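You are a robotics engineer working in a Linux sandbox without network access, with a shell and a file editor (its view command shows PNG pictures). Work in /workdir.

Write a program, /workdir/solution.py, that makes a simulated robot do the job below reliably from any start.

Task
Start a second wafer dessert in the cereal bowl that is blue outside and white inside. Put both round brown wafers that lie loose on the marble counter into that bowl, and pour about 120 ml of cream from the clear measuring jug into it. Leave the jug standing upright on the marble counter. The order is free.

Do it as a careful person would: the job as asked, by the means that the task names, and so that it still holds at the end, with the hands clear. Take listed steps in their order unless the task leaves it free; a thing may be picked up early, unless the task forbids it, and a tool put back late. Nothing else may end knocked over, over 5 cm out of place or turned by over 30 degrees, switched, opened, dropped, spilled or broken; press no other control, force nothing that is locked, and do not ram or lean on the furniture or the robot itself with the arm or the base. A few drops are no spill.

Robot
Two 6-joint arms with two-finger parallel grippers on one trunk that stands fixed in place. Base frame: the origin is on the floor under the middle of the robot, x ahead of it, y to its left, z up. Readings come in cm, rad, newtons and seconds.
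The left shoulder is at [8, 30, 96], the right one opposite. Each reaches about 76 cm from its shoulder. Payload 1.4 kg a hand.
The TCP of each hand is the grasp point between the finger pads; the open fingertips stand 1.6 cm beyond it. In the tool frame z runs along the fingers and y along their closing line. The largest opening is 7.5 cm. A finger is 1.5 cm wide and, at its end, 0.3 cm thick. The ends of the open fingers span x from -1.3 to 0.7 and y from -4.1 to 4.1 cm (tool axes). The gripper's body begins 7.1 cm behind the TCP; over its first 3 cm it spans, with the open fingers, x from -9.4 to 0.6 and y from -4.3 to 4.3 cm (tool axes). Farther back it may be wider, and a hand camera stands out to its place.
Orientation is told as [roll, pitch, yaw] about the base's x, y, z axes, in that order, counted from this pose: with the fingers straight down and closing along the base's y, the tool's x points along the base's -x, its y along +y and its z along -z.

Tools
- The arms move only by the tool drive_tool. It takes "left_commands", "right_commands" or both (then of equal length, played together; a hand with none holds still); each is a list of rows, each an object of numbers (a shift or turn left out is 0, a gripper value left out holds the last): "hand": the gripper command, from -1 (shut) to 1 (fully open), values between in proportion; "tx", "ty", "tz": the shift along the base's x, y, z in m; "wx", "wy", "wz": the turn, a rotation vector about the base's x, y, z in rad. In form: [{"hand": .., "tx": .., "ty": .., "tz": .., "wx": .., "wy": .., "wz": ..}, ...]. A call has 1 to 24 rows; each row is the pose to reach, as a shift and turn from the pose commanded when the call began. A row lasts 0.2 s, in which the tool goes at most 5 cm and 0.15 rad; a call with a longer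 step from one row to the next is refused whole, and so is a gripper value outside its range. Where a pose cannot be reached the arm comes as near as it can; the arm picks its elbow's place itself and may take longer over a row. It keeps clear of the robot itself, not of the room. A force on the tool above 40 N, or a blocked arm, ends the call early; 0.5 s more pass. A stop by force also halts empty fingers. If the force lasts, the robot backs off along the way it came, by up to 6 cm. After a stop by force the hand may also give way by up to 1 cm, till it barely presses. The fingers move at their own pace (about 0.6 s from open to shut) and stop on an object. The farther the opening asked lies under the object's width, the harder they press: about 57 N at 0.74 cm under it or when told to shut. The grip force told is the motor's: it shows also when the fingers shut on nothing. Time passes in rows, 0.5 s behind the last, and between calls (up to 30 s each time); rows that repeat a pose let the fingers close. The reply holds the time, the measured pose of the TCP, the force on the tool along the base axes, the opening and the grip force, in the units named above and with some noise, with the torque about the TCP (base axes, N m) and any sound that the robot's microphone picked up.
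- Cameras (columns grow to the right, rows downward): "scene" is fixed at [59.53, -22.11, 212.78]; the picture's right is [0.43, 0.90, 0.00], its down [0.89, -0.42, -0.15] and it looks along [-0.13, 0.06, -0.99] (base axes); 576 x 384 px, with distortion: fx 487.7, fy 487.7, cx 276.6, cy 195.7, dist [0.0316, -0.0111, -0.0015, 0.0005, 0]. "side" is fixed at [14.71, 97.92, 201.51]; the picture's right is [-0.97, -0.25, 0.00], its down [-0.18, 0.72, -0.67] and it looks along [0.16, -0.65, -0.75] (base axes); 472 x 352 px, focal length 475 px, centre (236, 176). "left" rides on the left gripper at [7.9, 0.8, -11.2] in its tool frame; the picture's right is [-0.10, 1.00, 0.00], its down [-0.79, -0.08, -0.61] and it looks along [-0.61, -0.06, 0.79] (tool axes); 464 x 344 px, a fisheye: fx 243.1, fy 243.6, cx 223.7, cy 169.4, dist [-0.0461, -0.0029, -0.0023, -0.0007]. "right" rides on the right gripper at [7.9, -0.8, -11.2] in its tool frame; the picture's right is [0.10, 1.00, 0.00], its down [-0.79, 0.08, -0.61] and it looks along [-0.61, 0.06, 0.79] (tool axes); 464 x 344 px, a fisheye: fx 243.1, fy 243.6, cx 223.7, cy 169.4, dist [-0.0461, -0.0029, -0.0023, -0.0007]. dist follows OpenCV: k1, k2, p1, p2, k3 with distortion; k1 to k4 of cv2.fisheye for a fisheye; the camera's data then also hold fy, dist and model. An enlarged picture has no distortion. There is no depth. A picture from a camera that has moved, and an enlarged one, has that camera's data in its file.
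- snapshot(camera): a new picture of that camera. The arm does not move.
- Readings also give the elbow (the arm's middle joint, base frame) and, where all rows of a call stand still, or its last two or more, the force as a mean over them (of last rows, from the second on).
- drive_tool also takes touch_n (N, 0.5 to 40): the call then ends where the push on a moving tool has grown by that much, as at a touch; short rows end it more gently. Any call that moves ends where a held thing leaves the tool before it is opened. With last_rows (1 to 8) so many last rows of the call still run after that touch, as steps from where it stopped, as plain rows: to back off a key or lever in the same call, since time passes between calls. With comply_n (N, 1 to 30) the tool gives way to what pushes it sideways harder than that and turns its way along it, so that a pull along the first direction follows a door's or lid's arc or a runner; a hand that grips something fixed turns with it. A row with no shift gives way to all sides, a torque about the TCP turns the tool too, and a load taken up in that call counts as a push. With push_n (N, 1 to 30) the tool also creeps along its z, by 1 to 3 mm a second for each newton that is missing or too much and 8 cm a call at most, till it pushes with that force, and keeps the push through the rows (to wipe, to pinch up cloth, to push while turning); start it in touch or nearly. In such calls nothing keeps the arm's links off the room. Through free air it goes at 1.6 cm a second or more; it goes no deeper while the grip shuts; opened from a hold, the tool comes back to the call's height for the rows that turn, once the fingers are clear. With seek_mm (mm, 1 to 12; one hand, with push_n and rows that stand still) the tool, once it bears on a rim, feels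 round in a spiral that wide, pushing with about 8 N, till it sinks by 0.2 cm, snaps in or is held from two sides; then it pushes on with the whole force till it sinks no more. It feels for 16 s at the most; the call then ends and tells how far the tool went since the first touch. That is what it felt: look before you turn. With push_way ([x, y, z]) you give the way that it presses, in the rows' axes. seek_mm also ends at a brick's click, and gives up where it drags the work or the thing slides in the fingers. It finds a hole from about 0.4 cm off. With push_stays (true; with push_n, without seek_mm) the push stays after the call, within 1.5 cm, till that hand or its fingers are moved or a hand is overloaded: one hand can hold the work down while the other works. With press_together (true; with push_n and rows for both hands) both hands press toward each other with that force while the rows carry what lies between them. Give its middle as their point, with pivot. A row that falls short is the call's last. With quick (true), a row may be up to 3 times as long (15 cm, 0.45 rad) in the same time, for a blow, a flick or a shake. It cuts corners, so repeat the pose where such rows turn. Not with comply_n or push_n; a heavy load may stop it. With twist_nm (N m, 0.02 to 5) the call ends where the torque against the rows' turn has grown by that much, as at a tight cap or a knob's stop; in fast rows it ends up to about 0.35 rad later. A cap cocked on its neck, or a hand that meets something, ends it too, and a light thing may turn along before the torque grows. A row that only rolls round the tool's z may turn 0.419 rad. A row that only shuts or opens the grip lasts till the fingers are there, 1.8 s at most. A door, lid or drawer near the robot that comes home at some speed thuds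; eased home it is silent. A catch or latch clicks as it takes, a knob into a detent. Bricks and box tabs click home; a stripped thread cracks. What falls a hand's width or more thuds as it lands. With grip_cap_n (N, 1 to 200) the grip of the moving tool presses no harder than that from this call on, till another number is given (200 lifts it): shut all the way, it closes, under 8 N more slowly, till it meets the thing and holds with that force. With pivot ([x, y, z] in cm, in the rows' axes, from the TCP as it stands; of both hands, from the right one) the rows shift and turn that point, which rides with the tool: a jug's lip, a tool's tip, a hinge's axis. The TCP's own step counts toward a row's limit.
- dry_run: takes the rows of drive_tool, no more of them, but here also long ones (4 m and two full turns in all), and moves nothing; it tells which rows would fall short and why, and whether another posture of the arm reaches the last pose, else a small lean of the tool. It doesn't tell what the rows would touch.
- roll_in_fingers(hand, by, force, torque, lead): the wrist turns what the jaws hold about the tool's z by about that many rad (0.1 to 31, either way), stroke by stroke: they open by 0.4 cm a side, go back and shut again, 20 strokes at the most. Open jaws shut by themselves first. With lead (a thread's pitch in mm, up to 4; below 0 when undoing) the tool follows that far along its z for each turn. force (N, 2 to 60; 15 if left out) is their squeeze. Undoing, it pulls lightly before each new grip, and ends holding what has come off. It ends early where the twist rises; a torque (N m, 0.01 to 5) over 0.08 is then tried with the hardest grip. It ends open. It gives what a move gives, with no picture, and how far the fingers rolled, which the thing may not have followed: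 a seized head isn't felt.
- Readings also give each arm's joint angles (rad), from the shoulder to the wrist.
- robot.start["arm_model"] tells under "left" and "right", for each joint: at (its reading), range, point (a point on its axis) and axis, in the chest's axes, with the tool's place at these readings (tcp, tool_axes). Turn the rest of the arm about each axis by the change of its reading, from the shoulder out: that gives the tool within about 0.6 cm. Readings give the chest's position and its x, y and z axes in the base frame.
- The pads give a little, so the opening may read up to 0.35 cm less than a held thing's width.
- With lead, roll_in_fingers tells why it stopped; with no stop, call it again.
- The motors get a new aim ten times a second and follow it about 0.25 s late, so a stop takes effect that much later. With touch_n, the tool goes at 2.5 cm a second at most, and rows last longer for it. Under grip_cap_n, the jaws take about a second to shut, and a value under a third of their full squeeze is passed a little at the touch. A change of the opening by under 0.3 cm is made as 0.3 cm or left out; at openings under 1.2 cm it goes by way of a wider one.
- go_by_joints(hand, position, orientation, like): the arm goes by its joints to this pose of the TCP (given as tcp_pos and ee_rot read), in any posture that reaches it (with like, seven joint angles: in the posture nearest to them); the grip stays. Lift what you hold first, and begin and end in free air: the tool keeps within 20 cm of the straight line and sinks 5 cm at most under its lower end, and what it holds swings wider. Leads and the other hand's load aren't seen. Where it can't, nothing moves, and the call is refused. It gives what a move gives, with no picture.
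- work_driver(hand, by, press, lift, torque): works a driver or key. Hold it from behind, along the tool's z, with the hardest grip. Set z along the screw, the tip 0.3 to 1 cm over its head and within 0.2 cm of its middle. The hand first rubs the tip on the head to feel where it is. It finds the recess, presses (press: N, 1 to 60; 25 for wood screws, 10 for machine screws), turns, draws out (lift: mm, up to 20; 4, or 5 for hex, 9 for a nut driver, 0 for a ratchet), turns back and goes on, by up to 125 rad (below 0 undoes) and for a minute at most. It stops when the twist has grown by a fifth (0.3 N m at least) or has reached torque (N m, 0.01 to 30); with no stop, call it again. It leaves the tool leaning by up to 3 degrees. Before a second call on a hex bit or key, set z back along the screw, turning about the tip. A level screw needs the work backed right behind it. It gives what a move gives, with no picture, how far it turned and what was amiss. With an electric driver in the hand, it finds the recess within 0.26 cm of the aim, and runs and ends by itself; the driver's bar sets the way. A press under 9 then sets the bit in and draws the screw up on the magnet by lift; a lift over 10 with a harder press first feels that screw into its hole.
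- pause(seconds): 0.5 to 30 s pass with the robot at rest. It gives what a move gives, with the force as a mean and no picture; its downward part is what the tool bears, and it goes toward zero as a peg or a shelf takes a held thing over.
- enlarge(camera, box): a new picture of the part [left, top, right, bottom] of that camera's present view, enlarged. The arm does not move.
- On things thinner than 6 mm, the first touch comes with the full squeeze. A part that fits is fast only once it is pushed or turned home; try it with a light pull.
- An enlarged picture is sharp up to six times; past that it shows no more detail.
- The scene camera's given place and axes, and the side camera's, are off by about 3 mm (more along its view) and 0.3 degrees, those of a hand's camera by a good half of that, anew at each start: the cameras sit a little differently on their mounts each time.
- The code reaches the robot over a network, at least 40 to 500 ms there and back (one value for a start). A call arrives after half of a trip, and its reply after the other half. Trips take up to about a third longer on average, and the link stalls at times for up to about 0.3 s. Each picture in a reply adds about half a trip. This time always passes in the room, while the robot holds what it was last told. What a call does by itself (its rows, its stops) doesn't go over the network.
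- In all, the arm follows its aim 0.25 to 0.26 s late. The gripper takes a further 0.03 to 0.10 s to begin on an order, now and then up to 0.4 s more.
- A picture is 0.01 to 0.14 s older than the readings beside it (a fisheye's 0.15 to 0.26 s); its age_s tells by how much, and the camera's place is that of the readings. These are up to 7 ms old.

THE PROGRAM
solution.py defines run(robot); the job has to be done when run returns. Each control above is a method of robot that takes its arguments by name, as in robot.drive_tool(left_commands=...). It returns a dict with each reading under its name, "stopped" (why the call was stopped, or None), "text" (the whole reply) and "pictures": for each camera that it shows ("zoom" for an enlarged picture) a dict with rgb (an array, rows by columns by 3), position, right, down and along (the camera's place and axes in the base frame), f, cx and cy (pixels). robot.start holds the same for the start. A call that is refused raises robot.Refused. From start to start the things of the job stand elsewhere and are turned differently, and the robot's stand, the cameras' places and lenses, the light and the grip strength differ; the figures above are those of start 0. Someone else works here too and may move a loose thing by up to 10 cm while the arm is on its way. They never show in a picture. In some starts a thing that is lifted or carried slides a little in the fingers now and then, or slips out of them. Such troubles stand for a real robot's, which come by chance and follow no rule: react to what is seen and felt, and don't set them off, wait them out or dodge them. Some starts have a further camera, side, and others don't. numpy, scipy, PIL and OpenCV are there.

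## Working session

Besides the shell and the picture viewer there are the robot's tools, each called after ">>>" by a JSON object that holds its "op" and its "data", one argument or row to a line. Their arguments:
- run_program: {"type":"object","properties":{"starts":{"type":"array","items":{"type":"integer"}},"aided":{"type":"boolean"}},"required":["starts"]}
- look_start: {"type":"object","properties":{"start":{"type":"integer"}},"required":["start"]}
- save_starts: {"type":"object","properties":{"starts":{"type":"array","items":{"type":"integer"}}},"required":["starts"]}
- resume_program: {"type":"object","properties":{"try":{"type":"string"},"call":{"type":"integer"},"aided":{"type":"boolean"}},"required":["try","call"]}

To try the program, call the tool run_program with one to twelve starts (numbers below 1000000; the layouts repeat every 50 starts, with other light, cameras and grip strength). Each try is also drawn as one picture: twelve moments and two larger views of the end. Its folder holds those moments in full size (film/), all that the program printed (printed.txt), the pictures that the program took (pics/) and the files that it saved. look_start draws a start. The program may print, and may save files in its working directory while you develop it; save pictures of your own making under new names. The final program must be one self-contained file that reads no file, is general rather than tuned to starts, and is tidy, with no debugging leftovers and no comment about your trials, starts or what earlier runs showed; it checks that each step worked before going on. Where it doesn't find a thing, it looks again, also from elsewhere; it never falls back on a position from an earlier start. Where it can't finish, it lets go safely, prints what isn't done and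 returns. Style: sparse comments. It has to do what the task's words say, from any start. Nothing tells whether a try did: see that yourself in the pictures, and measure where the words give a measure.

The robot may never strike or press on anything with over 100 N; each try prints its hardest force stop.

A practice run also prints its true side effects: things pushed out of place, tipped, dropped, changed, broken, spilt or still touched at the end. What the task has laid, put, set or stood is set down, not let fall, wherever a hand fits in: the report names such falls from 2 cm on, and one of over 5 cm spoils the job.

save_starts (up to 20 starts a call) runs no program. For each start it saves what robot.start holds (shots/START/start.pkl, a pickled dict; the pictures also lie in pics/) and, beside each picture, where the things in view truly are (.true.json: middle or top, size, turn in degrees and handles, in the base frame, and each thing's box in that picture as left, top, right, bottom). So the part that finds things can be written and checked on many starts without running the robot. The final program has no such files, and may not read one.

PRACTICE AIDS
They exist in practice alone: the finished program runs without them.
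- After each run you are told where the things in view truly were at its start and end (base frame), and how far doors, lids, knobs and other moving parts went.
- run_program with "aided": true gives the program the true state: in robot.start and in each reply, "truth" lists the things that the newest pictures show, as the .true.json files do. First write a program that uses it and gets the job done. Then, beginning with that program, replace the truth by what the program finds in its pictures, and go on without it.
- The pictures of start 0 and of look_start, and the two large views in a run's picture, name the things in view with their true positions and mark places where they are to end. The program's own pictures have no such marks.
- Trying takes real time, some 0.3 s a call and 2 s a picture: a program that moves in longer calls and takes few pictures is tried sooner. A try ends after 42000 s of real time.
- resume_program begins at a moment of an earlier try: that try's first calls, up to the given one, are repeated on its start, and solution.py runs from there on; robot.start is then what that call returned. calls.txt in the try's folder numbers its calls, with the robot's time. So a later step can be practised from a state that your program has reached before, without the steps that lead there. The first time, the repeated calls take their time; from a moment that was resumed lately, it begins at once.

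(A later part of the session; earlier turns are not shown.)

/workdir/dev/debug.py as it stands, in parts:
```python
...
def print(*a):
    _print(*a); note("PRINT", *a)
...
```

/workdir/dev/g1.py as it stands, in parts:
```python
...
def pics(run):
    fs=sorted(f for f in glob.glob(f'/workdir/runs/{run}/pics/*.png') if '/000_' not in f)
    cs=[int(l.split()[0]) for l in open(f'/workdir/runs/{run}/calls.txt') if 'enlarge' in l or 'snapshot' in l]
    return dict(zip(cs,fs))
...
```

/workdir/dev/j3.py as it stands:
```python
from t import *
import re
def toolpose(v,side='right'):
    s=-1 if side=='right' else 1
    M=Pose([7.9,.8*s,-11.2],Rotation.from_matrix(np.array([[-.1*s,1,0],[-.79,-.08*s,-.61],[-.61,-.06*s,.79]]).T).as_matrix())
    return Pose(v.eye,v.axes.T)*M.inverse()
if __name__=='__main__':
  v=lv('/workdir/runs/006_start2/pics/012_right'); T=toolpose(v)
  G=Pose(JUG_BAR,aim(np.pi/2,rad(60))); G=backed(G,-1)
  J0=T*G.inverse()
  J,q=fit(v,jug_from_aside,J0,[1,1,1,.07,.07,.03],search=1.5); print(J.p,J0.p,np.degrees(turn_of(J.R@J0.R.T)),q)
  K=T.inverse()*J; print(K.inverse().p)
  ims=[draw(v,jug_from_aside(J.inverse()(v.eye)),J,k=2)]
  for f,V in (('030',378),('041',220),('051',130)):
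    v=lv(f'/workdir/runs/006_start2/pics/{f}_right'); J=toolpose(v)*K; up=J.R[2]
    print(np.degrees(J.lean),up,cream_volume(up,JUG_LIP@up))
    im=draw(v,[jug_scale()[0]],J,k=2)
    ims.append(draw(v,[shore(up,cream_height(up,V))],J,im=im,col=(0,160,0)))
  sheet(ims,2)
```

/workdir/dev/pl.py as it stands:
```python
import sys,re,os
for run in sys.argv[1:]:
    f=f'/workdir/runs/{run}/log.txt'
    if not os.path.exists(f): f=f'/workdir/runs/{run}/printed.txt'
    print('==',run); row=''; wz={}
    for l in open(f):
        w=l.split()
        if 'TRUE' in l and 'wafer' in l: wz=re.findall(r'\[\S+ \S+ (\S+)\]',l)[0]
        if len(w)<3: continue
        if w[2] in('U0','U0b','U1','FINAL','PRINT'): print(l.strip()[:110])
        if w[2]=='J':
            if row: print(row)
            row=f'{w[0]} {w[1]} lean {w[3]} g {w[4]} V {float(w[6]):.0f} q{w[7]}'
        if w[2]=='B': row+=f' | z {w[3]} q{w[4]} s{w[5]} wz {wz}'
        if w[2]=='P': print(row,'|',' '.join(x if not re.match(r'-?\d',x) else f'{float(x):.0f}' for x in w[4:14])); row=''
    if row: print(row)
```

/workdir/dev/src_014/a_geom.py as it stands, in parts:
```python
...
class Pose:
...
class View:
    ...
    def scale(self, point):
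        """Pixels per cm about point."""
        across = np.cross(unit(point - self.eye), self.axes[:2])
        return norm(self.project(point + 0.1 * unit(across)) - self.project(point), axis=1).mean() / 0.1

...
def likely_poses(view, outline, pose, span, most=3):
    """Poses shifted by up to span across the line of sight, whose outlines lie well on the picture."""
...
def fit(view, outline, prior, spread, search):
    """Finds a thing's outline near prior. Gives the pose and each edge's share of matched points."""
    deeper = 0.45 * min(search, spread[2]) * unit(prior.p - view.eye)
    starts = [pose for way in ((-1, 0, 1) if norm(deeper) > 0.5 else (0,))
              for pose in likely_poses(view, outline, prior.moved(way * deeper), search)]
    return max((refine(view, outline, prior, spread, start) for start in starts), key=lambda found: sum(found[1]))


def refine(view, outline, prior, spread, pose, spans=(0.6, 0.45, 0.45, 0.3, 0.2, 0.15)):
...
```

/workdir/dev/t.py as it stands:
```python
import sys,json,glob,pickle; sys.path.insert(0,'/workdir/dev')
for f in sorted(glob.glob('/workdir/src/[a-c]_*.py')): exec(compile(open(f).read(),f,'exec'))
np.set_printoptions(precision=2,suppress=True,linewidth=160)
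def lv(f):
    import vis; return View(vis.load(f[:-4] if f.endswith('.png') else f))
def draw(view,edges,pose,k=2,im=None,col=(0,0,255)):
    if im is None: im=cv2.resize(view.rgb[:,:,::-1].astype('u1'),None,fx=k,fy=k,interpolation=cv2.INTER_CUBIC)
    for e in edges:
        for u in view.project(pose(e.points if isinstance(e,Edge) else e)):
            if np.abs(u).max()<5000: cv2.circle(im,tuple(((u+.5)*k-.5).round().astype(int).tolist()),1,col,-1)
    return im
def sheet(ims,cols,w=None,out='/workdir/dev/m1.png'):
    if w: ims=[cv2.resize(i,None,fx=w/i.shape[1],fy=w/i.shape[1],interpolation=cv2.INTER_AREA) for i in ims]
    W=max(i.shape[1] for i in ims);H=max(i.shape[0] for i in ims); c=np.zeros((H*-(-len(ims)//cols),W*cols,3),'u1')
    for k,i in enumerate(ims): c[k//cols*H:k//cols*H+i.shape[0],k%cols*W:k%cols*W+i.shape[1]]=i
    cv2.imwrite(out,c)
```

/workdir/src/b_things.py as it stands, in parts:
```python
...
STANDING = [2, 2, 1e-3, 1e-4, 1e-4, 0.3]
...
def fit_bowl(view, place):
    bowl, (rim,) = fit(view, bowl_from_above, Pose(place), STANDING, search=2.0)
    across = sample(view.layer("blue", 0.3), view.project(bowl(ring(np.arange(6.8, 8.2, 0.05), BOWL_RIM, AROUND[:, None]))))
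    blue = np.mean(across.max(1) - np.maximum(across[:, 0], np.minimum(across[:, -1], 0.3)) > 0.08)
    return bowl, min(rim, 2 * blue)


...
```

```bash
cd /workdir; python3 dev/pl.py 014_start0 014_start1 014_start2 014_start4; cat runs/015_start1/log.txt | cut -c1-400 | head -30; cat dev/x1.py
```

```text
== 014_start0
#92 t134 U0 299.26 0.25
#95 t137 U0b [299.95 0.29]
 | z 0.90 q0.29 s0.47 wz 91.60
#122 t172 lean 31.88 g 28.72 V 291 q0.21
#124 t175 lean 46.07 g 47.29 V 282 q0.16 | z 0.90 q0.31 s0.82 wz 91.60 | B 0 J 0 T 0 = 0 rate 0
#127 t177 lean 53.38 g 54.00 V 293 q0.20 | z 0.90 q0.33 s0.72 wz 91.60 | B 0 J -5 T 0 = 0 rate 0
#130 t179 lean 56.13 g 56.86 V 277 q0.16 | z 0.88 q0.30 s0.72 wz 91.60 | B 0 J 5 T 0 = 0 rate 0
#133 t181 lean 57.52 g 57.97 V 277 q0.16 | z 0.90 q0.28 s0.72 wz 91.60 | B 0 J 5 T 0 = 0 rate 0
#136 t182 lean 58.55 g 59.11 V 285 q0.14 | z 0.88 q0.26 s0.69 wz 91.60 | B 0 J -3 T 0 = 0 rate 0
#139 t184 lean 59.84 g 60.10 V 274 q0.14 | z 0.90 q0.25 s0.69 wz 91.50 | B 0 J 8 T 0 = 0 rate 0
#142 t186 lean 61.13 g 61.80 V 266 q0.15 | z 0.90 q0.22 s0.71 wz 91.20 | B 0 J 16 T 27 = 1 rate 0
#145 t187 lean 62.26 g 62.80 V 256 q0.16 | z 1.10 q0.27 s0.71 wz 92.20 | B 18 J 26 T 49 = 18 rate 3
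#148 t189 lean 63.78 g 63.38 V 237 q0.15 | z 1.52 q0.23 s0.72 wz 91.20 | B 40 J 45 T 74 = 40 rate 8
#151 t191 lean 64.50 g 64.25 V 212 q0.17 | z 1.90 q0.27 s0.61 wz 91.70 | B 65 J 71 T 89 = 65 rate 13
#154 t192 lean 64.58 g 65.07 V 198 q0.15 | z 2.04 q0.29 s0.62 wz 92.10 | B 75 J 84 T 95 = 75 rate 12
#157 t194 lean 65.39 g 65.93 V 193 q0.16 | z 2.16 q0.26 s0.69 wz 91.20 | B 84 J 89 T 110 = 84 rate 10
#160 t195 lean 65.71 g 66.09 V 184 q0.15 | z 2.24 q0.28 s0.65 wz 92.30 | B 91 J 98 T 115 = 91 rate 6
#163 t197 lean 65.85 g 65.21 V 174 q0.15 | z 2.38 q0.27 s0.64 wz 92.40 | B 103 J 108 T 112 = 103 rate 6
#166 t198 lean 66.10 g 65.19 V 168 q0.14 | z 2.44 q0.31 s0.62 wz 92.40 | B 108 J 115 T 115 = 108 rate 5
#169 t200 lean 65.57 g 65.52 V 158 q0.11 | z 2.48 q0.30 s0.67 wz 92.40 | B 112 J 124 T 110 = 112 rate 4
 | z 2.86 q0.43 s0.81 wz 91.90
#173 t202 lean 54.13 g 53.84 V 170 q0.21 | z 2.88 q0.39 s0.81 wz 92.80
#176 t204 lean 53.39 g 53.35 V 172 q0.20 | z 2.88 q0.41 s0.79 wz 92.80
#179 t206 lean 54.01 g 54.28 V 169 q0.17 | z 2.90 q0.42 s0.82 wz 92.80
#200 t239 U1 [191.09 0.28] POURED 108.17
#205 t243 FINAL [2.90 0.63]
#182 t208 lean 54.10 g 53.56 V 172 q0.18
== 014_start1
#245 t364 U0 405.22 0.26
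#249 t369 U0b [406.42 0.28]
 | z 0.92 q0.34 s1.00 wz 90.40
#276 t407 lean 31.71 g 26.77 V 400 q0.26
#278 t410 lean 41.80 g 42.01 V 396 q0.16 | z 0.92 q0.31 s0.82 wz 90.40 | B 0 J 0 T 0 = 0 rate 0
#281 t412 lean 48.79 g 49.76 V 403 q0.13 | z 0.92 q0.33 s0.90 wz 90.40 | B 0 J -3 T 0 = 0 rate 0
#284 t414 lean 52.46 g 53.30 V 402 q0.14 | z 0.92 q0.32 s0.90 wz 90.40 | B 0 J -2 T 0 = 0 rate 0
#312 t461 U0 406.07 0.28
#316 t466 U0b [406.93 0.30]
#287 t416 lean 53.33 g 53.67 V 400 q0.14 | z 0.92 q0.34 s1.00 wz 90.40
#346 t508 lean 32.00 g 29.00 V 400 q0.28
#348 t511 lean 43.35 g 43.19 V 402 q0.18 | z 0.92 q0.33 s0.88 wz 90.40 | B 0 J 0 T 0 = 0 rate 0
#351 t514 lean 50.02 g 50.31 V 397 q0.14 | z 0.92 q0.33 s0.86 wz 90.40 | B 0 J 2 T 0 = 0 rate 0
#354 t516 lean 52.00 g 52.81 V 401 q0.18 | z 0.92 q0.32 s0.90 wz 90.40 | B 0 J 0 T 0 = 0 rate 0
#357 t518 lean 53.28 g 53.28 V 391 q0.18 | z 0.92 q0.34 s0.68 wz 90.40 | B 0 J 10 T 0 = 0 rate 0
#360 t520 lean 54.14 g 54.27 V 392 q0.19 | z 0.92 q0.32 s0.58 wz 91.20 | B 0 J 9 T 0 = 0 rate 0
#363 t522 lean 55.58 g 56.13 V 392 q0.18 | z 0.90 q0.29 s0.68 wz 91.20 | B 0 J 9 T 7 = 0 rate 0
#366 t524 lean 56.45 g 56.57 V 386 q0.16 | z 0.96 q0.35 s0.47 wz 91.20 | B 0 J 15 T 24 = 0 rate 0
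#369 t526 lean 57.35 g 56.35 V 356 q0.20 | z 1.24 q0.28 s0.79 wz 91.20 | B 25 J 45 T 37 = 25 rate 4
#372 t528 lean 57.89 g 58.25 V 357 q0.16 | z 1.52 q0.38 s0.81 wz 91.20 | B 40 J 44 T 60 = 40 rate 8
#375 t530 lean 59.04 g 57.88 V 323 q0.13 | z 1.90 q0.49 s0.79 wz 91.20 | B 65 J 78 T 76 = 65 rate 11
#378 t532 lean 59.01 g 58.24 V 301 q0.14 | z 2.10 q0.49 s0.79 wz 91.20 | B 80 J 100 T 77 = 80 rate 10
#381 t533 lean 59.54 g 58.84 V 290 q0.16 | z 2.28 q0.48 s0.81 wz 91.20 | B 94 J 111 T 90 = 94 rate 10
#384 t535 lean 59.46 g 58.70 V 277 q0.14 | z 2.36 q0.48 s0.81 wz 91.20 | B 101 J 124 T 88 = 101 rate 7
#387 t537 lean 59.39 g 59.02 V 272 q0.18 | z 2.48 q0.51 s0.78 wz 91.20 | B 112 J 129 T 89 = 112 rate 6
 | z 2.82 q0.50 s0.90 wz 90.40
#391 t539 lean 48.56 g 49.41 V 276 q0.15 | z 2.82 q0.45 s0.92 wz 90.40
#394 t542 lean 48.90 g 49.94 V 282 q0.15 | z 2.80 q0.50 s0.90 wz 90.40
#397 t544 lean 49.19 g 49.74 V 280 q0.15 | z 2.82 q0.50 s0.94 wz 90.40
#419 t580 U1 [297.66 0.27] POURED 108.40
#424 t585 FINAL [2.82 0.59]
#400 t546 lean 49.37 g 50.73 V 288 q0.16
== 014_start2
#80 t113 U0 376.81 0.29
#83 t116 U0b [373.38 0.28]
 | z 0.90 q0.30 s1.00 wz 91.20
#106 t141 lean 32.79 g 27.15 V 365 q0.27
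#108 t143 lean 43.33 g 44.40 V 364 q0.17 | z 0.90 q0.26 s0.72 wz 91.20 | B 0 J 0 T 0 = 0 rate 0
#111 t145 lean 50.59 g 51.45 V 378 q0.17 | z 0.88 q0.20 s0.64 wz 91.20 | B 0 J -7 T 0 = 0 rate 0
#114 t147 lean 53.25 g 53.41 V 374 q0.17 | z 0.88 q0.19 s0.61 wz 91.20 | B 0 J 0 T 0 = 0 rate 0
#117 t148 lean 54.27 g 53.85 V 369 q0.16 | z 0.90 q0.20 s0.58 wz 91.20 | B 0 J 5 T 0 = 0 rate 0
#120 t149 lean 55.36 g 56.11 V 375 q0.17 | z 0.90 q0.19 s0.58 wz 91.20 | B 0 J -0 T 0 = 0 rate 0
#123 t151 lean 56.45 g 56.41 V 368 q0.15 | z 0.90 q0.22 s0.54 wz 91.20 | B 0 J 6 T 0 = 0 rate 0
#126 t152 lean 57.24 g 56.97 V 361 q0.17 | z 0.90 q0.20 s0.54 wz 91.20 | B 0 J 13 T 11 = 0 rate 0
#129 t153 lean 58.52 g 58.88 V 375 q0.15 | z 0.90 q0.21 s0.51 wz 91.20 | B 0 J -0 T 45 = 0 rate 0
#132 t155 lean 60.09 g 60.18 V 361 q0.15 | z 0.98 q0.13 s0.50 wz 91.20 | B 0 J 13 T 78 = 0 rate 0
#135 t156 lean 60.95 g 61.89 V 365 q0.18 | z 1.44 q0.13 s0.50 wz 91.20 | B 36 J 9 T 102 = 36 rate 8
#138 t158 lean 61.96 g 61.96 V 324 q0.14 | z 1.72 q0.11 s0.51 wz 91.20 | B 53 J 51 T 117 = 53 rate 14
#141 t159 lean 62.82 g 62.43 V 294 q0.15 | z 2.04 q0.17 s0.50 wz 91.20 | B 75 J 80 T 133 = 75 rate 15
#144 t160 lean 63.11 g 62.91 V 285 q0.17 | z 2.24 q0.20 s0.51 wz 91.20 | B 91 J 90 T 140 = 91 rate 14
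#147 t161 lean 63.18 g 62.35 V 268 q0.18 | z 2.32 q0.19 s0.50 wz 91.20 | B 98 J 107 T 137 = 98 rate 12
 | z 2.64 q0.29 s0.60 wz 92.60
#151 t163 lean 51.89 g 50.79 V 269 q0.20 | z 2.62 q0.29 s0.57 wz 92.60
#154 t165 lean 52.27 g 52.32 V 269 q0.18 | z 2.64 q0.28 s0.61 wz 92.60
#157 t167 lean 51.98 g 51.57 V 268 q0.18 | z 2.64 q0.28 s0.61 wz 92.60
#174 t190 U1 [282.62 0.29] POURED 94.19
#179 t193 FINAL [2.64 0.60]
#160 t169 lean 51.49 g 51.32 V 266 q0.20
== 014_start4
#107 t165 U0 364.06 0.27
#109 t167 U0b [368.82 0.27]
 | z 0.90 q0.22 s1.00 wz 91.20
#134 t200 lean 37.27 g 35.62 V 416 q0.24
#136 t203 lean 47.43 g 46.79 V 346 q0.20 | z 5.18 q0.04 s0.60 wz 91.20 | B 436 J 0 T 0 = 15 rate 0
#139 t205 lean 51.76 g 51.27 V 345 q0.23 | z 5.12 q0.07 s0.50 wz 91.20 | B 427 J 1 T 0 = 16 rate 0
#142 t208 lean 54.11 g 53.59 V 345 q0.25 | z 5.18 q0.03 s0.50 wz 91.20 | B 436 J 0 T 0 = 15 rate 0
#145 t210 lean 55.20 g 55.27 V 350 q0.23 | z 3.72 q0.02 s0.43 wz 91.20 | B 242 J -5 T 0 = 15 rate 0
#148 t212 lean 56.07 g 55.95 V 344 q0.24 | z 4.50 q0.02 s0.38 wz 91.20 | B 342 J 1 T 0 = 16 rate 0
#151 t214 lean 56.92 g 56.07 V 337 q0.25 | z 3.32 q0.02 s0.32 wz 91.20 | B 196 J 9 T 0 = 24 rate 1
#178 t262 U0 351.91 0.23
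#180 t265 U0b [350.81 0.26]
#154 t215 lean 58.25 g 57.50 V 326 q0.23 | z 1.40 q0.35 s1.00 wz 91.90
#208 t302 lean 50.02 g 48.30 V 397 q0.18 | z 5.06 q0.06 s0.57 wz 91.90 | B 419 J 24 T 24 = 39 rate 0
#211 t304 lean 55.76 g 54.27 V 337 q0.21 | z 5.18 q0.06 s0.47 wz 91.80 | B 436 J 84 T 24 = 99 rate 0
#214 t306 lean 55.39 g 54.25 V 326 q0.24 | z 5.14 q0.05 s0.47 wz 91.80 | B 430 J 94 T 24 = 109 rate 15
 | z 3.40 q0.07 s0.62 wz 91.30
#218 t308 lean 43.26 g 41.58 V 312 q0.06 | z 1.44 q0.10 s0.61 wz 91.30
#221 t311 lean 43.23 g 42.23 V 313 q0.06 | z 1.44 q0.10 s0.61 wz 91.30
#224 t314 lean 43.21 g 42.98 V 314 q0.05 | z 1.44 q0.10 s0.64 wz 91.30
#241 t343 U1 [353.17 0.23] POURED -1.25
#247 t351 FINAL [1.40 0.36]
#227 t316 lean 43.23 g 43.40 V 314 q0.06
#1 t2 TEXT 7  left hand out of reach, approached as far as the arm can: row 7 (row 7: joint 4 at its end (1 is at the shoulder); short by 0.4 cm and 0.0 rad) | left joints allow a turn about the tool's z of: [1.396, -1.222]
#1 t2       TRUE wafer [49.20 8.60 90.40] yaw 92.00 tilt 0
#1 t2       TRUE wafer [46.80 -11.40 90.40] yaw -87.00 tilt 0
#1 t2       TRUE bowl [58.50 -6.40 93.40] yaw -94.00 tilt 0
#1 t2       TRUE jug [47.20 -23.20 97.20] yaw -8.00 tilt 0
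#2 t4 TEXT 7  right hand out of reach, approached as far as the arm can: row 7 (row 7: joint 4 at its end (1 is at the shoulder); short by 0.6 cm and 0.0 rad) | right joints allow a turn about the tool's z of: [1.571, -0.873]
#3 t6 TEXT 6  left joints allow a turn about the tool's z of: [1.92, -2.618]
#4 t8 TEXT 6  right joints allow a turn about the tool's z of: [2.618, -1.92]
#6 t8 locate scene fit_bowl [58.3  -6.56 90.  ] -1.61 1.00
#7 t8 locate scene fit_jug [ 45.51 -23.19  90.  ] -8.35 0.99
#7 t8 survey [[ 46.5 -11.5  90. ] [49.   8.5 90. ]] 0.00
#7 t8 limits [[-2.58 -1.54  0.45 -1.54  0.03 -2.06]
 [ 3.02  2.06  3.05  1.54  3.11  2.06]]
#7 t8 sweep [-0.6  -0.33  1.65  1.33  1.43 -0.27] [0.47 0.4  1.35 1.06 1.67 0.28]
#8 t16 TEXT 24  right joints allow a turn about the tool's z of: [1.745, -2.443]
#9 t17 TEXT 1  right joints allow a turn about the tool's z of: [1.745, -2.443]
#9 t17 cmd 25 [ 43.31 -11.63  98.42] [ 43.03 -11.28  97.35] [0.48 0.4  1.36 1.04 1.67 0.29] [[ 0.28 -0.35  1.07] [ 0.   -0.01 -0.  ]]
#9 t17 clock: 17.3
left_tcp_pos: [25.86, 42.09, 109.98]
left_ee_rot: [0.007, -0.509, 0.3]
left_ft_force: [1.0, -0.4, 1.4]
left_ft_torque: [-0.03, 0.08, 0.05]
left_width: 7.49
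left_finger_force: 0.1
left_joint angles: [-0.597, -0.328, 0.0, 1.635, 1.34, 1.433, -0.26]
left_elbow: [0.61, 26.29, 121.0]
right_tcp_pos: [43.03, -11.28, 97.35]
right_ee_rot: [0.002, -0.351, 0.174]
right_ft_force: [3.6, 1.9, 2.0]
right_ft_torque: [0.01, 0.1, 0.0]
def run(robot):
    job = Job(robot); job.raise_hands(); sc = job.scene
    for arm in sc.arms: sc.park(arm)
    sc.survey(True)
    left, arm = sc.arms
    for opening, pitch, z in ((4.0, 62, 8.6), (3.0, 62, 8.6), (3.6, 62, 7.0), (3.6, 70, 7.4)):
        hand = Pose([9.45, 0, z], aim(np.pi / 2, rad(pitch)))
        p = Pour(sc, arm, hand, 0, 0); jug = sc.jug
        arm.travel(jug * before_handle(hand), sc.things(), opening)
        arm.settle(jug * before_handle(hand), .9); jug, _ = p.sight(jug, 3)
        arm.settle(jug * backed(hand, 5), .3); jug, _ = p.sight(jug, 1)
        for back in (3.5, 2.6, 2.0, 1.4, 0.8, 0.2, -0.5):
            arm.settle(jug * backed(hand, back), .2, tries=2, step=.5)
            t = [t for t in sc.rig.state["truth"] if t["name"] == "measuring jug"][0]
            note("AT", opening, pitch, jug.inverse()(arm.pose.p), t["centre"], t["yaw"])
        sc.rig.close_look("scene", jug([8, -2, 10]), 9)
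        if "side" in sc.rig.seen: sc.rig.close_look("side", jug([8, -2, 10]), 10)
        arm.glide(backed(arm.pose, 8)); sc.park(arm); sc.survey(True)
```

```bash
cd /workdir/dev; python3 - <<'E'
from g1 import *
P=pics('014_start4')
ims=[cv2.imread(P[n]) for n in (130,136,137,149,154,155) if n in P]
print([n for n in P if 120<n<160])
sheet(ims,3,500)
E
```

```text
[125, 129, 130, 134, 136, 137, 139, 140, 142, 143, 145, 146, 148, 149, 151, 152, 154, 155]
```

View /workdir/dev/m1.png

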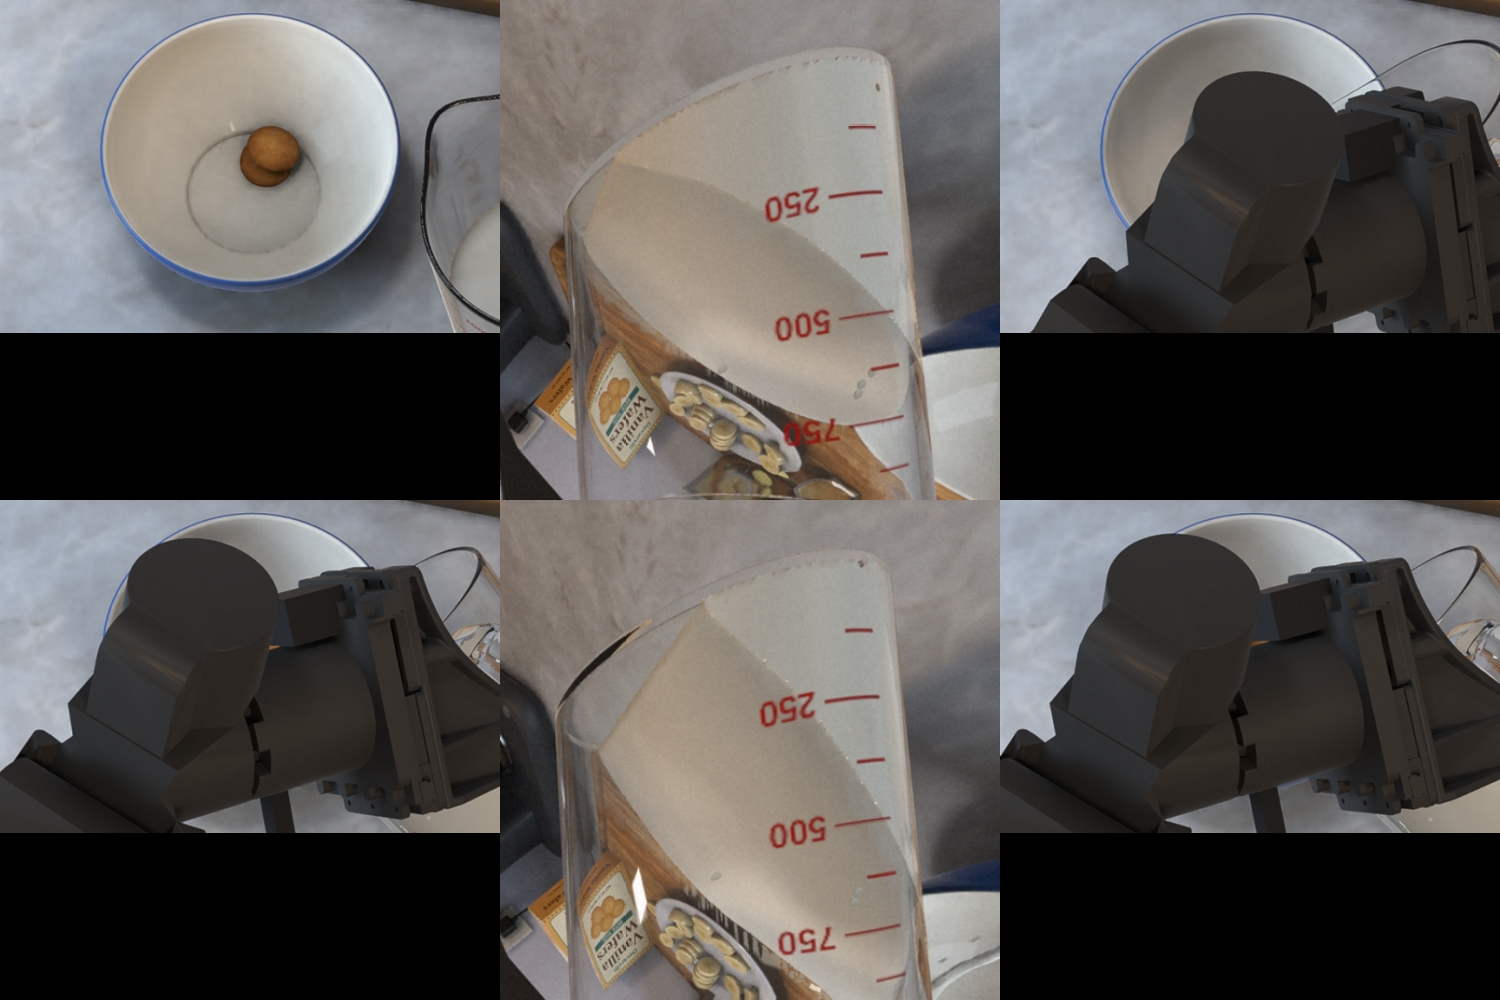

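View /workdir/runs/014_start4/film.png

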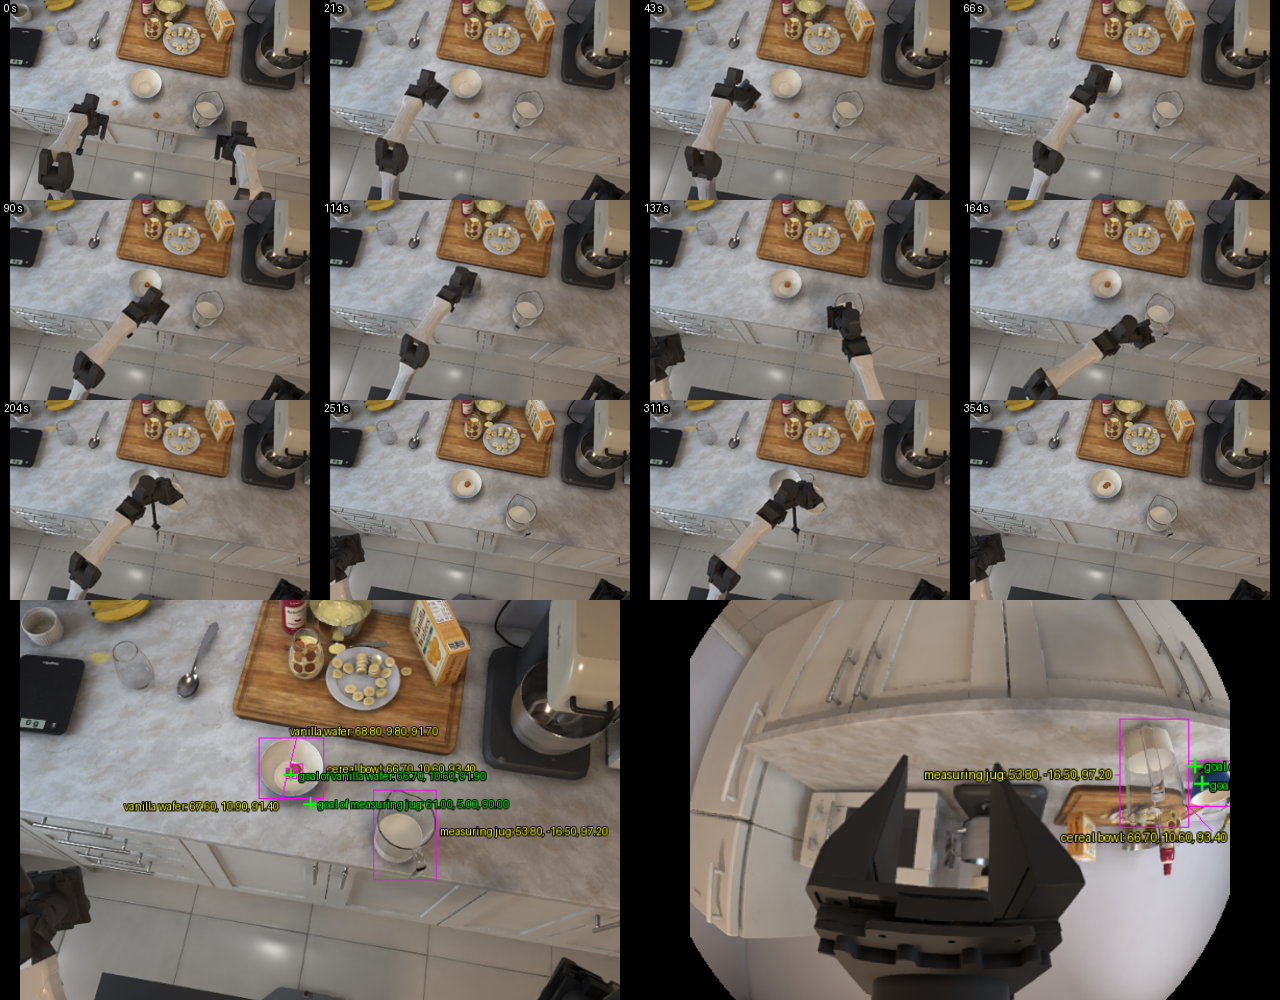

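```bash
cd /workdir; grep -n -A12 '^#284 ' runs/014_start1/printed.txt | cut -c1-220 | tail -16; grep -n 'Trying' runs/014_start*/printed.txt; cd dev; python3 - <<'E'
from g1 import *
P=pics('014_start1')
ims=[cv2.imread(P[n]) for n in (285,288,367) if n in P]
sheet(ims,3,500)
E
```

```text
198:#284 t414 grip [ 9.55 -1.22  8.06] [0.18 0.12 0.08] [0.75 0.75 0.75 0.97 0.97]
199:#284 t414 J 52.46 53.30 -0.04 401.94 0.14
200-#285 t414 B 0.92 0.32 0.90 [60.51 -0.66 90.  ]
201-#285 t414 P 52.71 B 0.00 J -2.11 T 0.00 = 0.00 rate 0.00 lip [-0.29 -2.9  11.12] sag [2.44 4.54 0.  ]
202-#286 t416       TRUE measuring jug [61.10 -14.00 102.90] yaw -93.00 tilt 53
203-#287 t416 grip [ 9.52 -1.2   8.03] [-0.03  0.02 -0.04] [0.75 0.75 0.75 0.93 0.91]
204-#287 t416 J 53.33 53.67 0.03 400.41 0.14
205-#289 t419       TRUE vanilla wafer [62.70 -1.90 91.50] yaw 100.00 tilt 12
206-#289 t419       TRUE measuring jug [61.20 -14.30 101.00] yaw -98.00 tilt 41
207-#289 t419 go [-0.22  0.22 -0.93] [-3.32 -2.03 -1.85] 0.96 [[-12.21  -6.87 -15.36] [ 0.13 -0.06 -0.23]]
208-#290 t422       TRUE measuring jug [60.40 -15.80 100.90] yaw -98.00 tilt 24
209-#290 t422 go [-0.78 -0.48 -0.72] [-0.76 -1.56 -1.9 ] 0.96 [[-11.43  -6.39 -14.64] [ 0.14 -0.04 -0.2 ]]
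210-#291 t423       TRUE measuring jug [60.60 -17.60 100.30] yaw -99.00 tilt 10
211-#291 t423 go [-0.55 -0.34 -0.59] [-0.22 -1.28 -2.88] 0.96 [[-10.88  -6.06 -14.04] [ 0.15 -0.02 -0.14]]
runs/014_start1/printed.txt:18:Trying again, as the wafer isn't held.
runs/014_start1/printed.txt:28:Trying again, as the upright jug isn't found.
runs/014_start1/printed.txt:67:Trying again, as the right hand was stopped.
runs/014_start1/printed.txt:81:Trying again, as the wafer isn't held.
runs/014_start1/printed.txt:95:Trying again, as the wafer isn't held.
runs/014_start1/printed.txt:107:Trying again, as the wafer isn't where it was seen.
runs/014_start1/printed.txt:121:Trying again, as the wafer isn't held.
runs/014_start1/printed.txt:135:Trying again, as the wafer isn't held.
runs/014_start1/printed.txt:232:Trying again, as the bowl has moved.
runs/014_start2/printed.txt:35:Trying again, as the wafer isn't held.
runs/014_start4/printed.txt:16:Trying again, as the wafer isn't held.
runs/014_start4/printed.txt:185:Trying again, as the bowl has moved.
```

View /workdir/dev/m1.png

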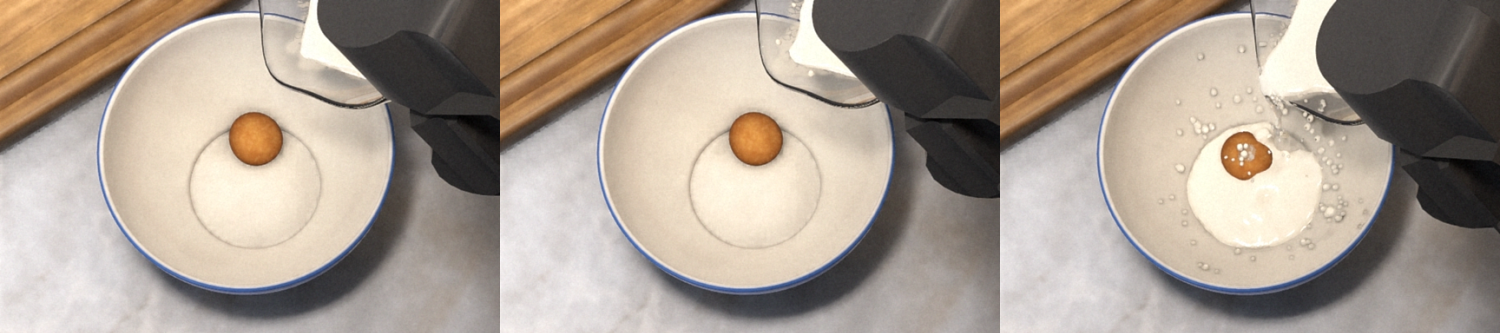

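```bash
cd /workdir/dev; python3 - <<'E'
from g1 import *
P=pics('014_start1')
for n in (279,282,285,288,361,364,367,370):
    v=lv(P[n]); place=np.array([60.51,-.66,90])
    b,(rim,)=fit(v,bowl_from_above,Pose(place),STANDING,2.0)
    print(n,b.p,rim,fit_bowl(v,place)[1], [ (p.p, refine(v,bowl_from_above,Pose(place),STANDING,p)[1]) for p in likely_poses(v,bowl_from_above,Pose(place),2.0)])
E
```

```text
279 [60.51 -0.67 90.  ] 0.8888888888888888 0.8888888888888888 [(array([60.51, -0.66, 90.  ]), [np.float64(0.8888888888888888)]), (array([62.38,  0.42, 90.52]), [np.float64(0.16666666666666666)]), (array([62.33, -0.16, 90.57]), [np.float64(0.1527777777777778)])]
282 [60.51 -0.69 90.  ] 0.9166666666666666 0.9166666666666666 [(array([60.51, -0.66, 90.  ]), [np.float64(0.875)]), (array([60.14, -1.87, 90.04]), [np.float64(0.9166666666666666)]), (array([59.66, -1.9 , 89.89]), [np.float64(0.125)])]
285 [60.53 -0.67 90.  ] 0.9027777777777778 0.9027777777777778 [(array([60.51, -0.66, 90.  ]), [np.float64(0.9027777777777778)]), (array([60.12,  0.61, 89.7 ]), [np.float64(0.8888888888888888)]), (array([62.38,  0.42, 90.52]), [np.float64(0.16666666666666666)])]
288 [60.51 -0.64 90.  ] 0.7361111111111112 0.7361111111111112 [(array([60.51, -0.66, 90.  ]), [np.float64(0.7361111111111112)]), (array([59.68,  0.81, 89.53]), [np.float64(0.2222222222222222)]), (array([62.18,  0.45, 90.44]), [np.float64(0.1388888888888889)])]
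361 [60.53 -0.66 90.  ] 0.8472222222222222 0.8472222222222222 [(array([60.51, -0.66, 90.  ]), [np.float64(0.8472222222222222)]), (array([59.47, -2.01, 89.84]), [np.float64(0.1527777777777778)]), (array([62.37,  0.06, 90.56]), [np.float64(0.1111111111111111)])]
364 [60.52 -0.67 90.  ] 0.8194444444444444 0.8194444444444444 [(array([60.51, -0.66, 90.  ]), [np.float64(0.8194444444444444)]), (array([62.08,  0.64, 90.38]), [np.float64(0.09722222222222222)]), (array([62.37,  0.06, 90.56]), [np.float64(0.125)])]
367 [60.51 -0.68 90.  ] 0.8055555555555556 0.8055555555555556 [(array([60.51, -0.66, 90.  ]), [np.float64(0.8055555555555556)]), (array([59.97,  0.72, 89.64]), [np.float64(0.1527777777777778)]), (array([59.47, -2.01, 89.84]), [np.float64(0.1111111111111111)])]
370 [60.53 -0.66 90.  ] 0.7916666666666666 0.7916666666666666 [(array([60.51, -0.66, 90.  ]), [np.float64(0.7916666666666666)]), (array([62.16,  0.59, 90.41]), [np.float64(0.1388888888888889)]), (array([60.16,  0.83, 89.69]), [np.float64(0.013888888888888888)])]
```

```bash
cd /workdir/dev; python3 - <<'E'
from g1 import *
P=pics('014_start1')
rng=np.random.default_rng(0)
for n in (285,288,367):
    v=lv(P[n]); o=[]
    for k in range(25):
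        place=np.array([60.52,-.66,90])+np.r_[rng.normal(0,.03 if k<12 else .5,2),0]
        b,s=fit_bowl(v,place); o.append(s)
    print(n,np.array(o))
v=lv(P[288]); place=np.array([60.53,-.67,90]); print(fit_bowl(v,place)[1], v.scale(place))
pose=Pose(place)
for span in (0.6, 0.45, 0.45, 0.3, 0.2, 0.15):
    pose,s=refine(v,bowl_from_above,Pose(place),STANDING,pose,(span,)); print(pose.p,np.degrees(pose.yaw),s)
E
```

```text
285 [0.9  0.92 0.9  0.92 0.9  0.62 0.88 0.93 0.9  0.93 0.92 0.9  0.9  0.9  0.93 0.92 0.88 0.9  0.93 0.15 0.54 0.92 0.9  0.9  0.93]
288 [0.89 0.88 0.86 0.14 0.6  0.88 0.88 0.32 0.9  0.89 0.89 0.9  0.47 0.9  0.86 0.12 0.9  0.89 0.89 0.89 0.64 0.89 0.9  0.89 0.86]
367 [0.81 0.81 0.82 0.81 0.82 0.82 0.82 0.79 0.82 0.81 0.82 0.82 0.81 0.81 0.83 0.14 0.83 0.81 0.81 0.82 0.83 0.74 0.81 0.81 0.81]
0.9166666666666666 21.708885222661944
[60.51 -0.69 90.  ] -2.8468265106877695 [np.float64(0.8472222222222222)]
[60.52 -0.69 90.  ] 3.507169386442539 [np.float64(0.7222222222222222)]
[60.51 -0.62 90.  ] -3.863339616941512 [np.float64(0.5694444444444444)]
[60.51 -0.68 90.  ] -18.802749704488907 [np.float64(0.013888888888888888)]
[60.51 -0.66 90.  ] -15.544171033226942 [np.float64(0.8888888888888888)]
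[60.52 -0.66 90.  ] -13.952153476021639 [np.float64(0.8888888888888888)]
```

```bash
cd /workdir; cat dev/r1.py; cut -c1-200 runs/016_start2/log.txt | grep -v TEXT | head -70; grep -n 'jug_top' runs/014_start*/printed.txt | cut -c1-200
```

```text
from t import *
from g1 import pics
import re
ims=[]
for run,n,prior,yaw in (('014_start4',83,[57.54,-18.37,90],159),('014_start4',87,[57.54,-18.37,90],159),('013_start6',57,[59.41,-11.19,90],76.8),('013_start6',73,[59.36,-11.8,90],117.6),('014_start0',74,[46.68,-23,90],5.6),('014_start0',76,[46.68,-23,90],5.6)):
    v=lv(pics(run)[n]); P=Pose(prior,about_z(rad(yaw)))
    J,sh=fit(v,jug_top,P,FROM_HAND,3.0)
    print(run,n,J.p-P.p,np.degrees(turn_of(J.R@P.R.T)),np.array(sh),J.inverse()(v.eye))
    im=draw(v,jug_top(P.inverse()(v.eye)),P,k=1,col=(0,200,0)); ims.append(draw(v,jug_top(J.inverse()(v.eye)),J,k=1,im=im))
sheet(ims,3,464)
#1 t1       TRUE wafer [42.30 25.70 90.40] yaw 142.00 tilt 0
#1 t1       TRUE wafer [37.60 -6.00 90.40] yaw 167.00 tilt 0
#1 t1       TRUE bowl [49.10 1.60 93.40] yaw -176.00 tilt 0
#1 t1       TRUE jug [47.90 -22.50 97.20] yaw -95.00 tilt 0
#6 t6 locate scene fit_bowl [48.96  1.53 90.  ] -1.27 1.00
#7 t6 locate scene fit_jug [ 47.83 -21.13  90.  ] -95.95 0.96
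#7 t6 survey [[42.  25.5 90. ] [37.5 -6.  90. ]] 0.00
#9 t10 sight jug_from_aside [ 48.09 -21.12  89.19] [ 0.26  0.01 -0.81] [-0.65  2.82 -1.61] [0.97 0.95 1.   0.97 0.75 0.9 ]
#11 t12 sight jug_from_aside [ 47.98 -21.38  89.33] [-0.11 -0.26  0.15] [-0.51  0.24 -0.11] [1.   0.95 1.   0.97 0.81 0.85]
#13 t14 AT 4.00 62 [ 9.49 -3.02 10.21] [47.90 -22.50 97.20] -95.00
#14 t15 AT 4.00 62 [ 9.52 -2.33  9.88] [47.90 -22.50 97.20] -95.00
#15 t16 AT 4.00 62 [ 9.42 -1.74  9.49] [47.90 -22.50 97.20] -95.00
#16 t17 AT 4.00 62 [ 9.48 -1.26  9.31] [47.90 -22.50 97.20] -95.00
#17 t18 AT 4.00 62 [ 9.39 -0.67  9.08] [48.00 -22.60 97.30] -93.00
#18 t19       TRUE jug [48.30 -22.60 97.20] yaw -90.00 tilt 0
#19 t20 AT 4.00 62 [9.57 0.04 8.87] [48.30 -22.60 97.20] -90.00
#20 t21       TRUE jug [48.60 -22.60 97.30] yaw -87.00 tilt 0
#21 t22 AT 4.00 62 [9.44 0.67 8.59] [48.60 -22.60 97.20] -87.00
#27 t25 locate scene fit_bowl [48.96  1.54 90.  ] 0.23 1.00
#28 t25 locate scene fit_jug [ 48.4  -21.28  90.  ] -87.53 0.97
#28 t25 survey [[42.  25.5 90. ] [37.5 -6.  90. ]] 0.00
#30 t29 sight jug_from_aside [ 48.5  -21.18  89.21] [ 0.11  0.1  -0.79] [-1.15  3.11 -1.12] [1.   1.   0.93 0.97 1.   0.8 ]
#33 t32 sight jug_from_aside [ 48.54 -21.18  89.39] [0.04 0.   0.18] [0.77 0.18 0.43] [1.   1.   0.82 0.93 0.62 0.85]
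#34 t34 AT 3.00 62 [ 9.36 -3.2  10.25] [48.60 -22.60 97.20] -87.00
#35 t35 AT 3.00 62 [ 9.39 -2.32  9.93] [48.60 -22.60 97.20] -87.00
#36 t36 AT 3.00 62 [ 9.48 -1.74  9.54] [48.60 -22.60 97.20] -87.00
#37 t37 AT 3.00 62 [ 9.46 -1.28  9.13] [48.60 -22.60 97.20] -87.00
#38 t38 AT 3.00 62 [ 9.47 -0.77  8.84] [48.80 -22.70 97.30] -85.00
#39 t39       TRUE jug [49.00 -22.80 97.20] yaw -82.00 tilt 0
#39 t39 AT 3.00 62 [ 9.47 -0.17  8.75] [49.00 -22.80 97.20] -82.00
#40 t40       TRUE jug [49.30 -22.90 97.20] yaw -79.00 tilt 0
#40 t40 AT 3.00 62 [9.52 0.46 8.52] [49.30 -22.90 97.20] -79.00
#46 t44 locate scene fit_bowl [48.96  1.53 90.  ] 5.25 1.00
#47 t44 locate scene fit_jug [ 48.81 -21.61  90.  ] -79.05 0.96
#47 t44 survey [[42.  25.5 90. ] [37.5 -6.  90. ]] 0.00
#49 t47 sight jug_from_aside [ 48.93 -21.3   89.29] [ 0.12  0.31 -0.71] [-0.42  3.18 -0.97] [1.   1.   1.   0.97 0.81 0.9 ]
#52 t50 sight jug_from_aside [ 48.98 -21.54  89.41] [ 0.05 -0.24  0.13] [ 0.14 -0.05  0.17] [1.   1.   1.   0.93 1.   0.75]
#54 t52 AT 3.60 62 [ 9.41 -2.96  8.65] [49.30 -22.90 97.20] -79.00
#55 t54 AT 3.60 62 [ 9.4  -2.31  8.26] [49.30 -22.90 97.20] -79.00
#56 t54 AT 3.60 62 [ 9.49 -1.77  8.08] [49.30 -22.90 97.20] -79.00
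#57 t56 AT 3.60 62 [ 9.51 -1.22  7.5 ] [49.30 -22.90 97.20] -79.00
#58 t56 AT 3.60 62 [ 9.46 -0.64  7.49] [49.30 -22.90 97.20] -79.00
#59 t58 AT 3.60 62 [ 9.5  -0.34  7.16] [49.30 -22.90 97.30] -78.00
#60 t58       TRUE jug [49.80 -22.90 97.30] yaw -73.00 tilt 0
#61 t59 AT 3.60 62 [9.77 0.67 7.17] [49.80 -22.90 97.30] -73.00
#67 t64 locate scene fit_bowl [48.96  1.54 90.  ] 6.07 1.00
#68 t64 locate scene fit_jug [ 49.14 -21.64  90.  ] -74.43 0.95
#68 t64 survey [[42.  25.5 90. ] [37.5 -6.  90. ]] 0.00
#70 t68 sight jug_from_aside [ 49.32 -21.21  89.3 ] [ 0.18  0.43 -0.7 ] [-0.14  3.22 -0.15] [0.97 1.   0.93 0.97 0.94 0.9 ]
#73 t71 sight jug_from_aside [ 49.32 -21.56  89.36] [-0.01 -0.35  0.06] [-0.3  -0.01 -0.28] [1.   1.   1.   0.93 0.88 0.9 ]
#74 t72 AT 3.60 70 [ 9.47 -3.45  8.68] [49.70 -22.90 97.20] -74.00
#75 t74 AT 3.60 70 [ 9.4 -2.5  8.2] [49.70 -22.90 97.20] -74.00
#76 t74 AT 3.60 70 [ 9.55 -1.81  8.18] [49.70 -22.90 97.20] -74.00
#77 t76 AT 3.60 70 [ 9.47 -1.23  7.98] [49.70 -22.90 97.20] -74.00
#78 t76 AT 3.60 70 [ 9.34 -0.83  7.63] [49.70 -22.90 97.20] -74.00
#79 t78 AT 3.60 70 [ 9.5  -0.23  7.41] [49.70 -22.90 97.20] -74.00
#80 t78 AT 3.60 70 [9.49 0.43 7.24] [49.70 -22.90 97.20] -74.00
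#86 t83 locate scene fit_bowl [48.96  1.53 90.  ] 5.29 1.00
#87 t83 locate scene fit_jug [ 49.14 -21.64  90.  ] -74.35 0.94
#87 t83 survey [[42.  25.5 90. ] [37.5 -6.  90. ]] 0.00
runs/014_start0/printed.txt:59:#74 t108 sight jug_top [ 46.47 -23.57  90.25] [-0.21 -0.57  0.25] [-1.88 -0.79  0.  ] [0.89 0.88]
runs/014_start0/printed.txt:60:#76 t109 sight jug_top [ 46.53 -23.53  90.26] [0.06 0.04 0.01] [-0.08 -0.21  0.  ] [0.88 0.81]
runs/014_start4/printed.txt:65:#83 t129 sight jug_top [ 56.53 -18.45  87.47] [-1.01 -0.08 -2.53] [ 0.42  1.75 -0.  ] [0.61 0.84]
runs/014_start4/printed.txt:66:#87 t133 sight jug_top [ 56.17 -17.63  87.59] [-0.36  0.81  0.12] [ 0.99 -0.48  0.  ] [0.48 0.81]
```

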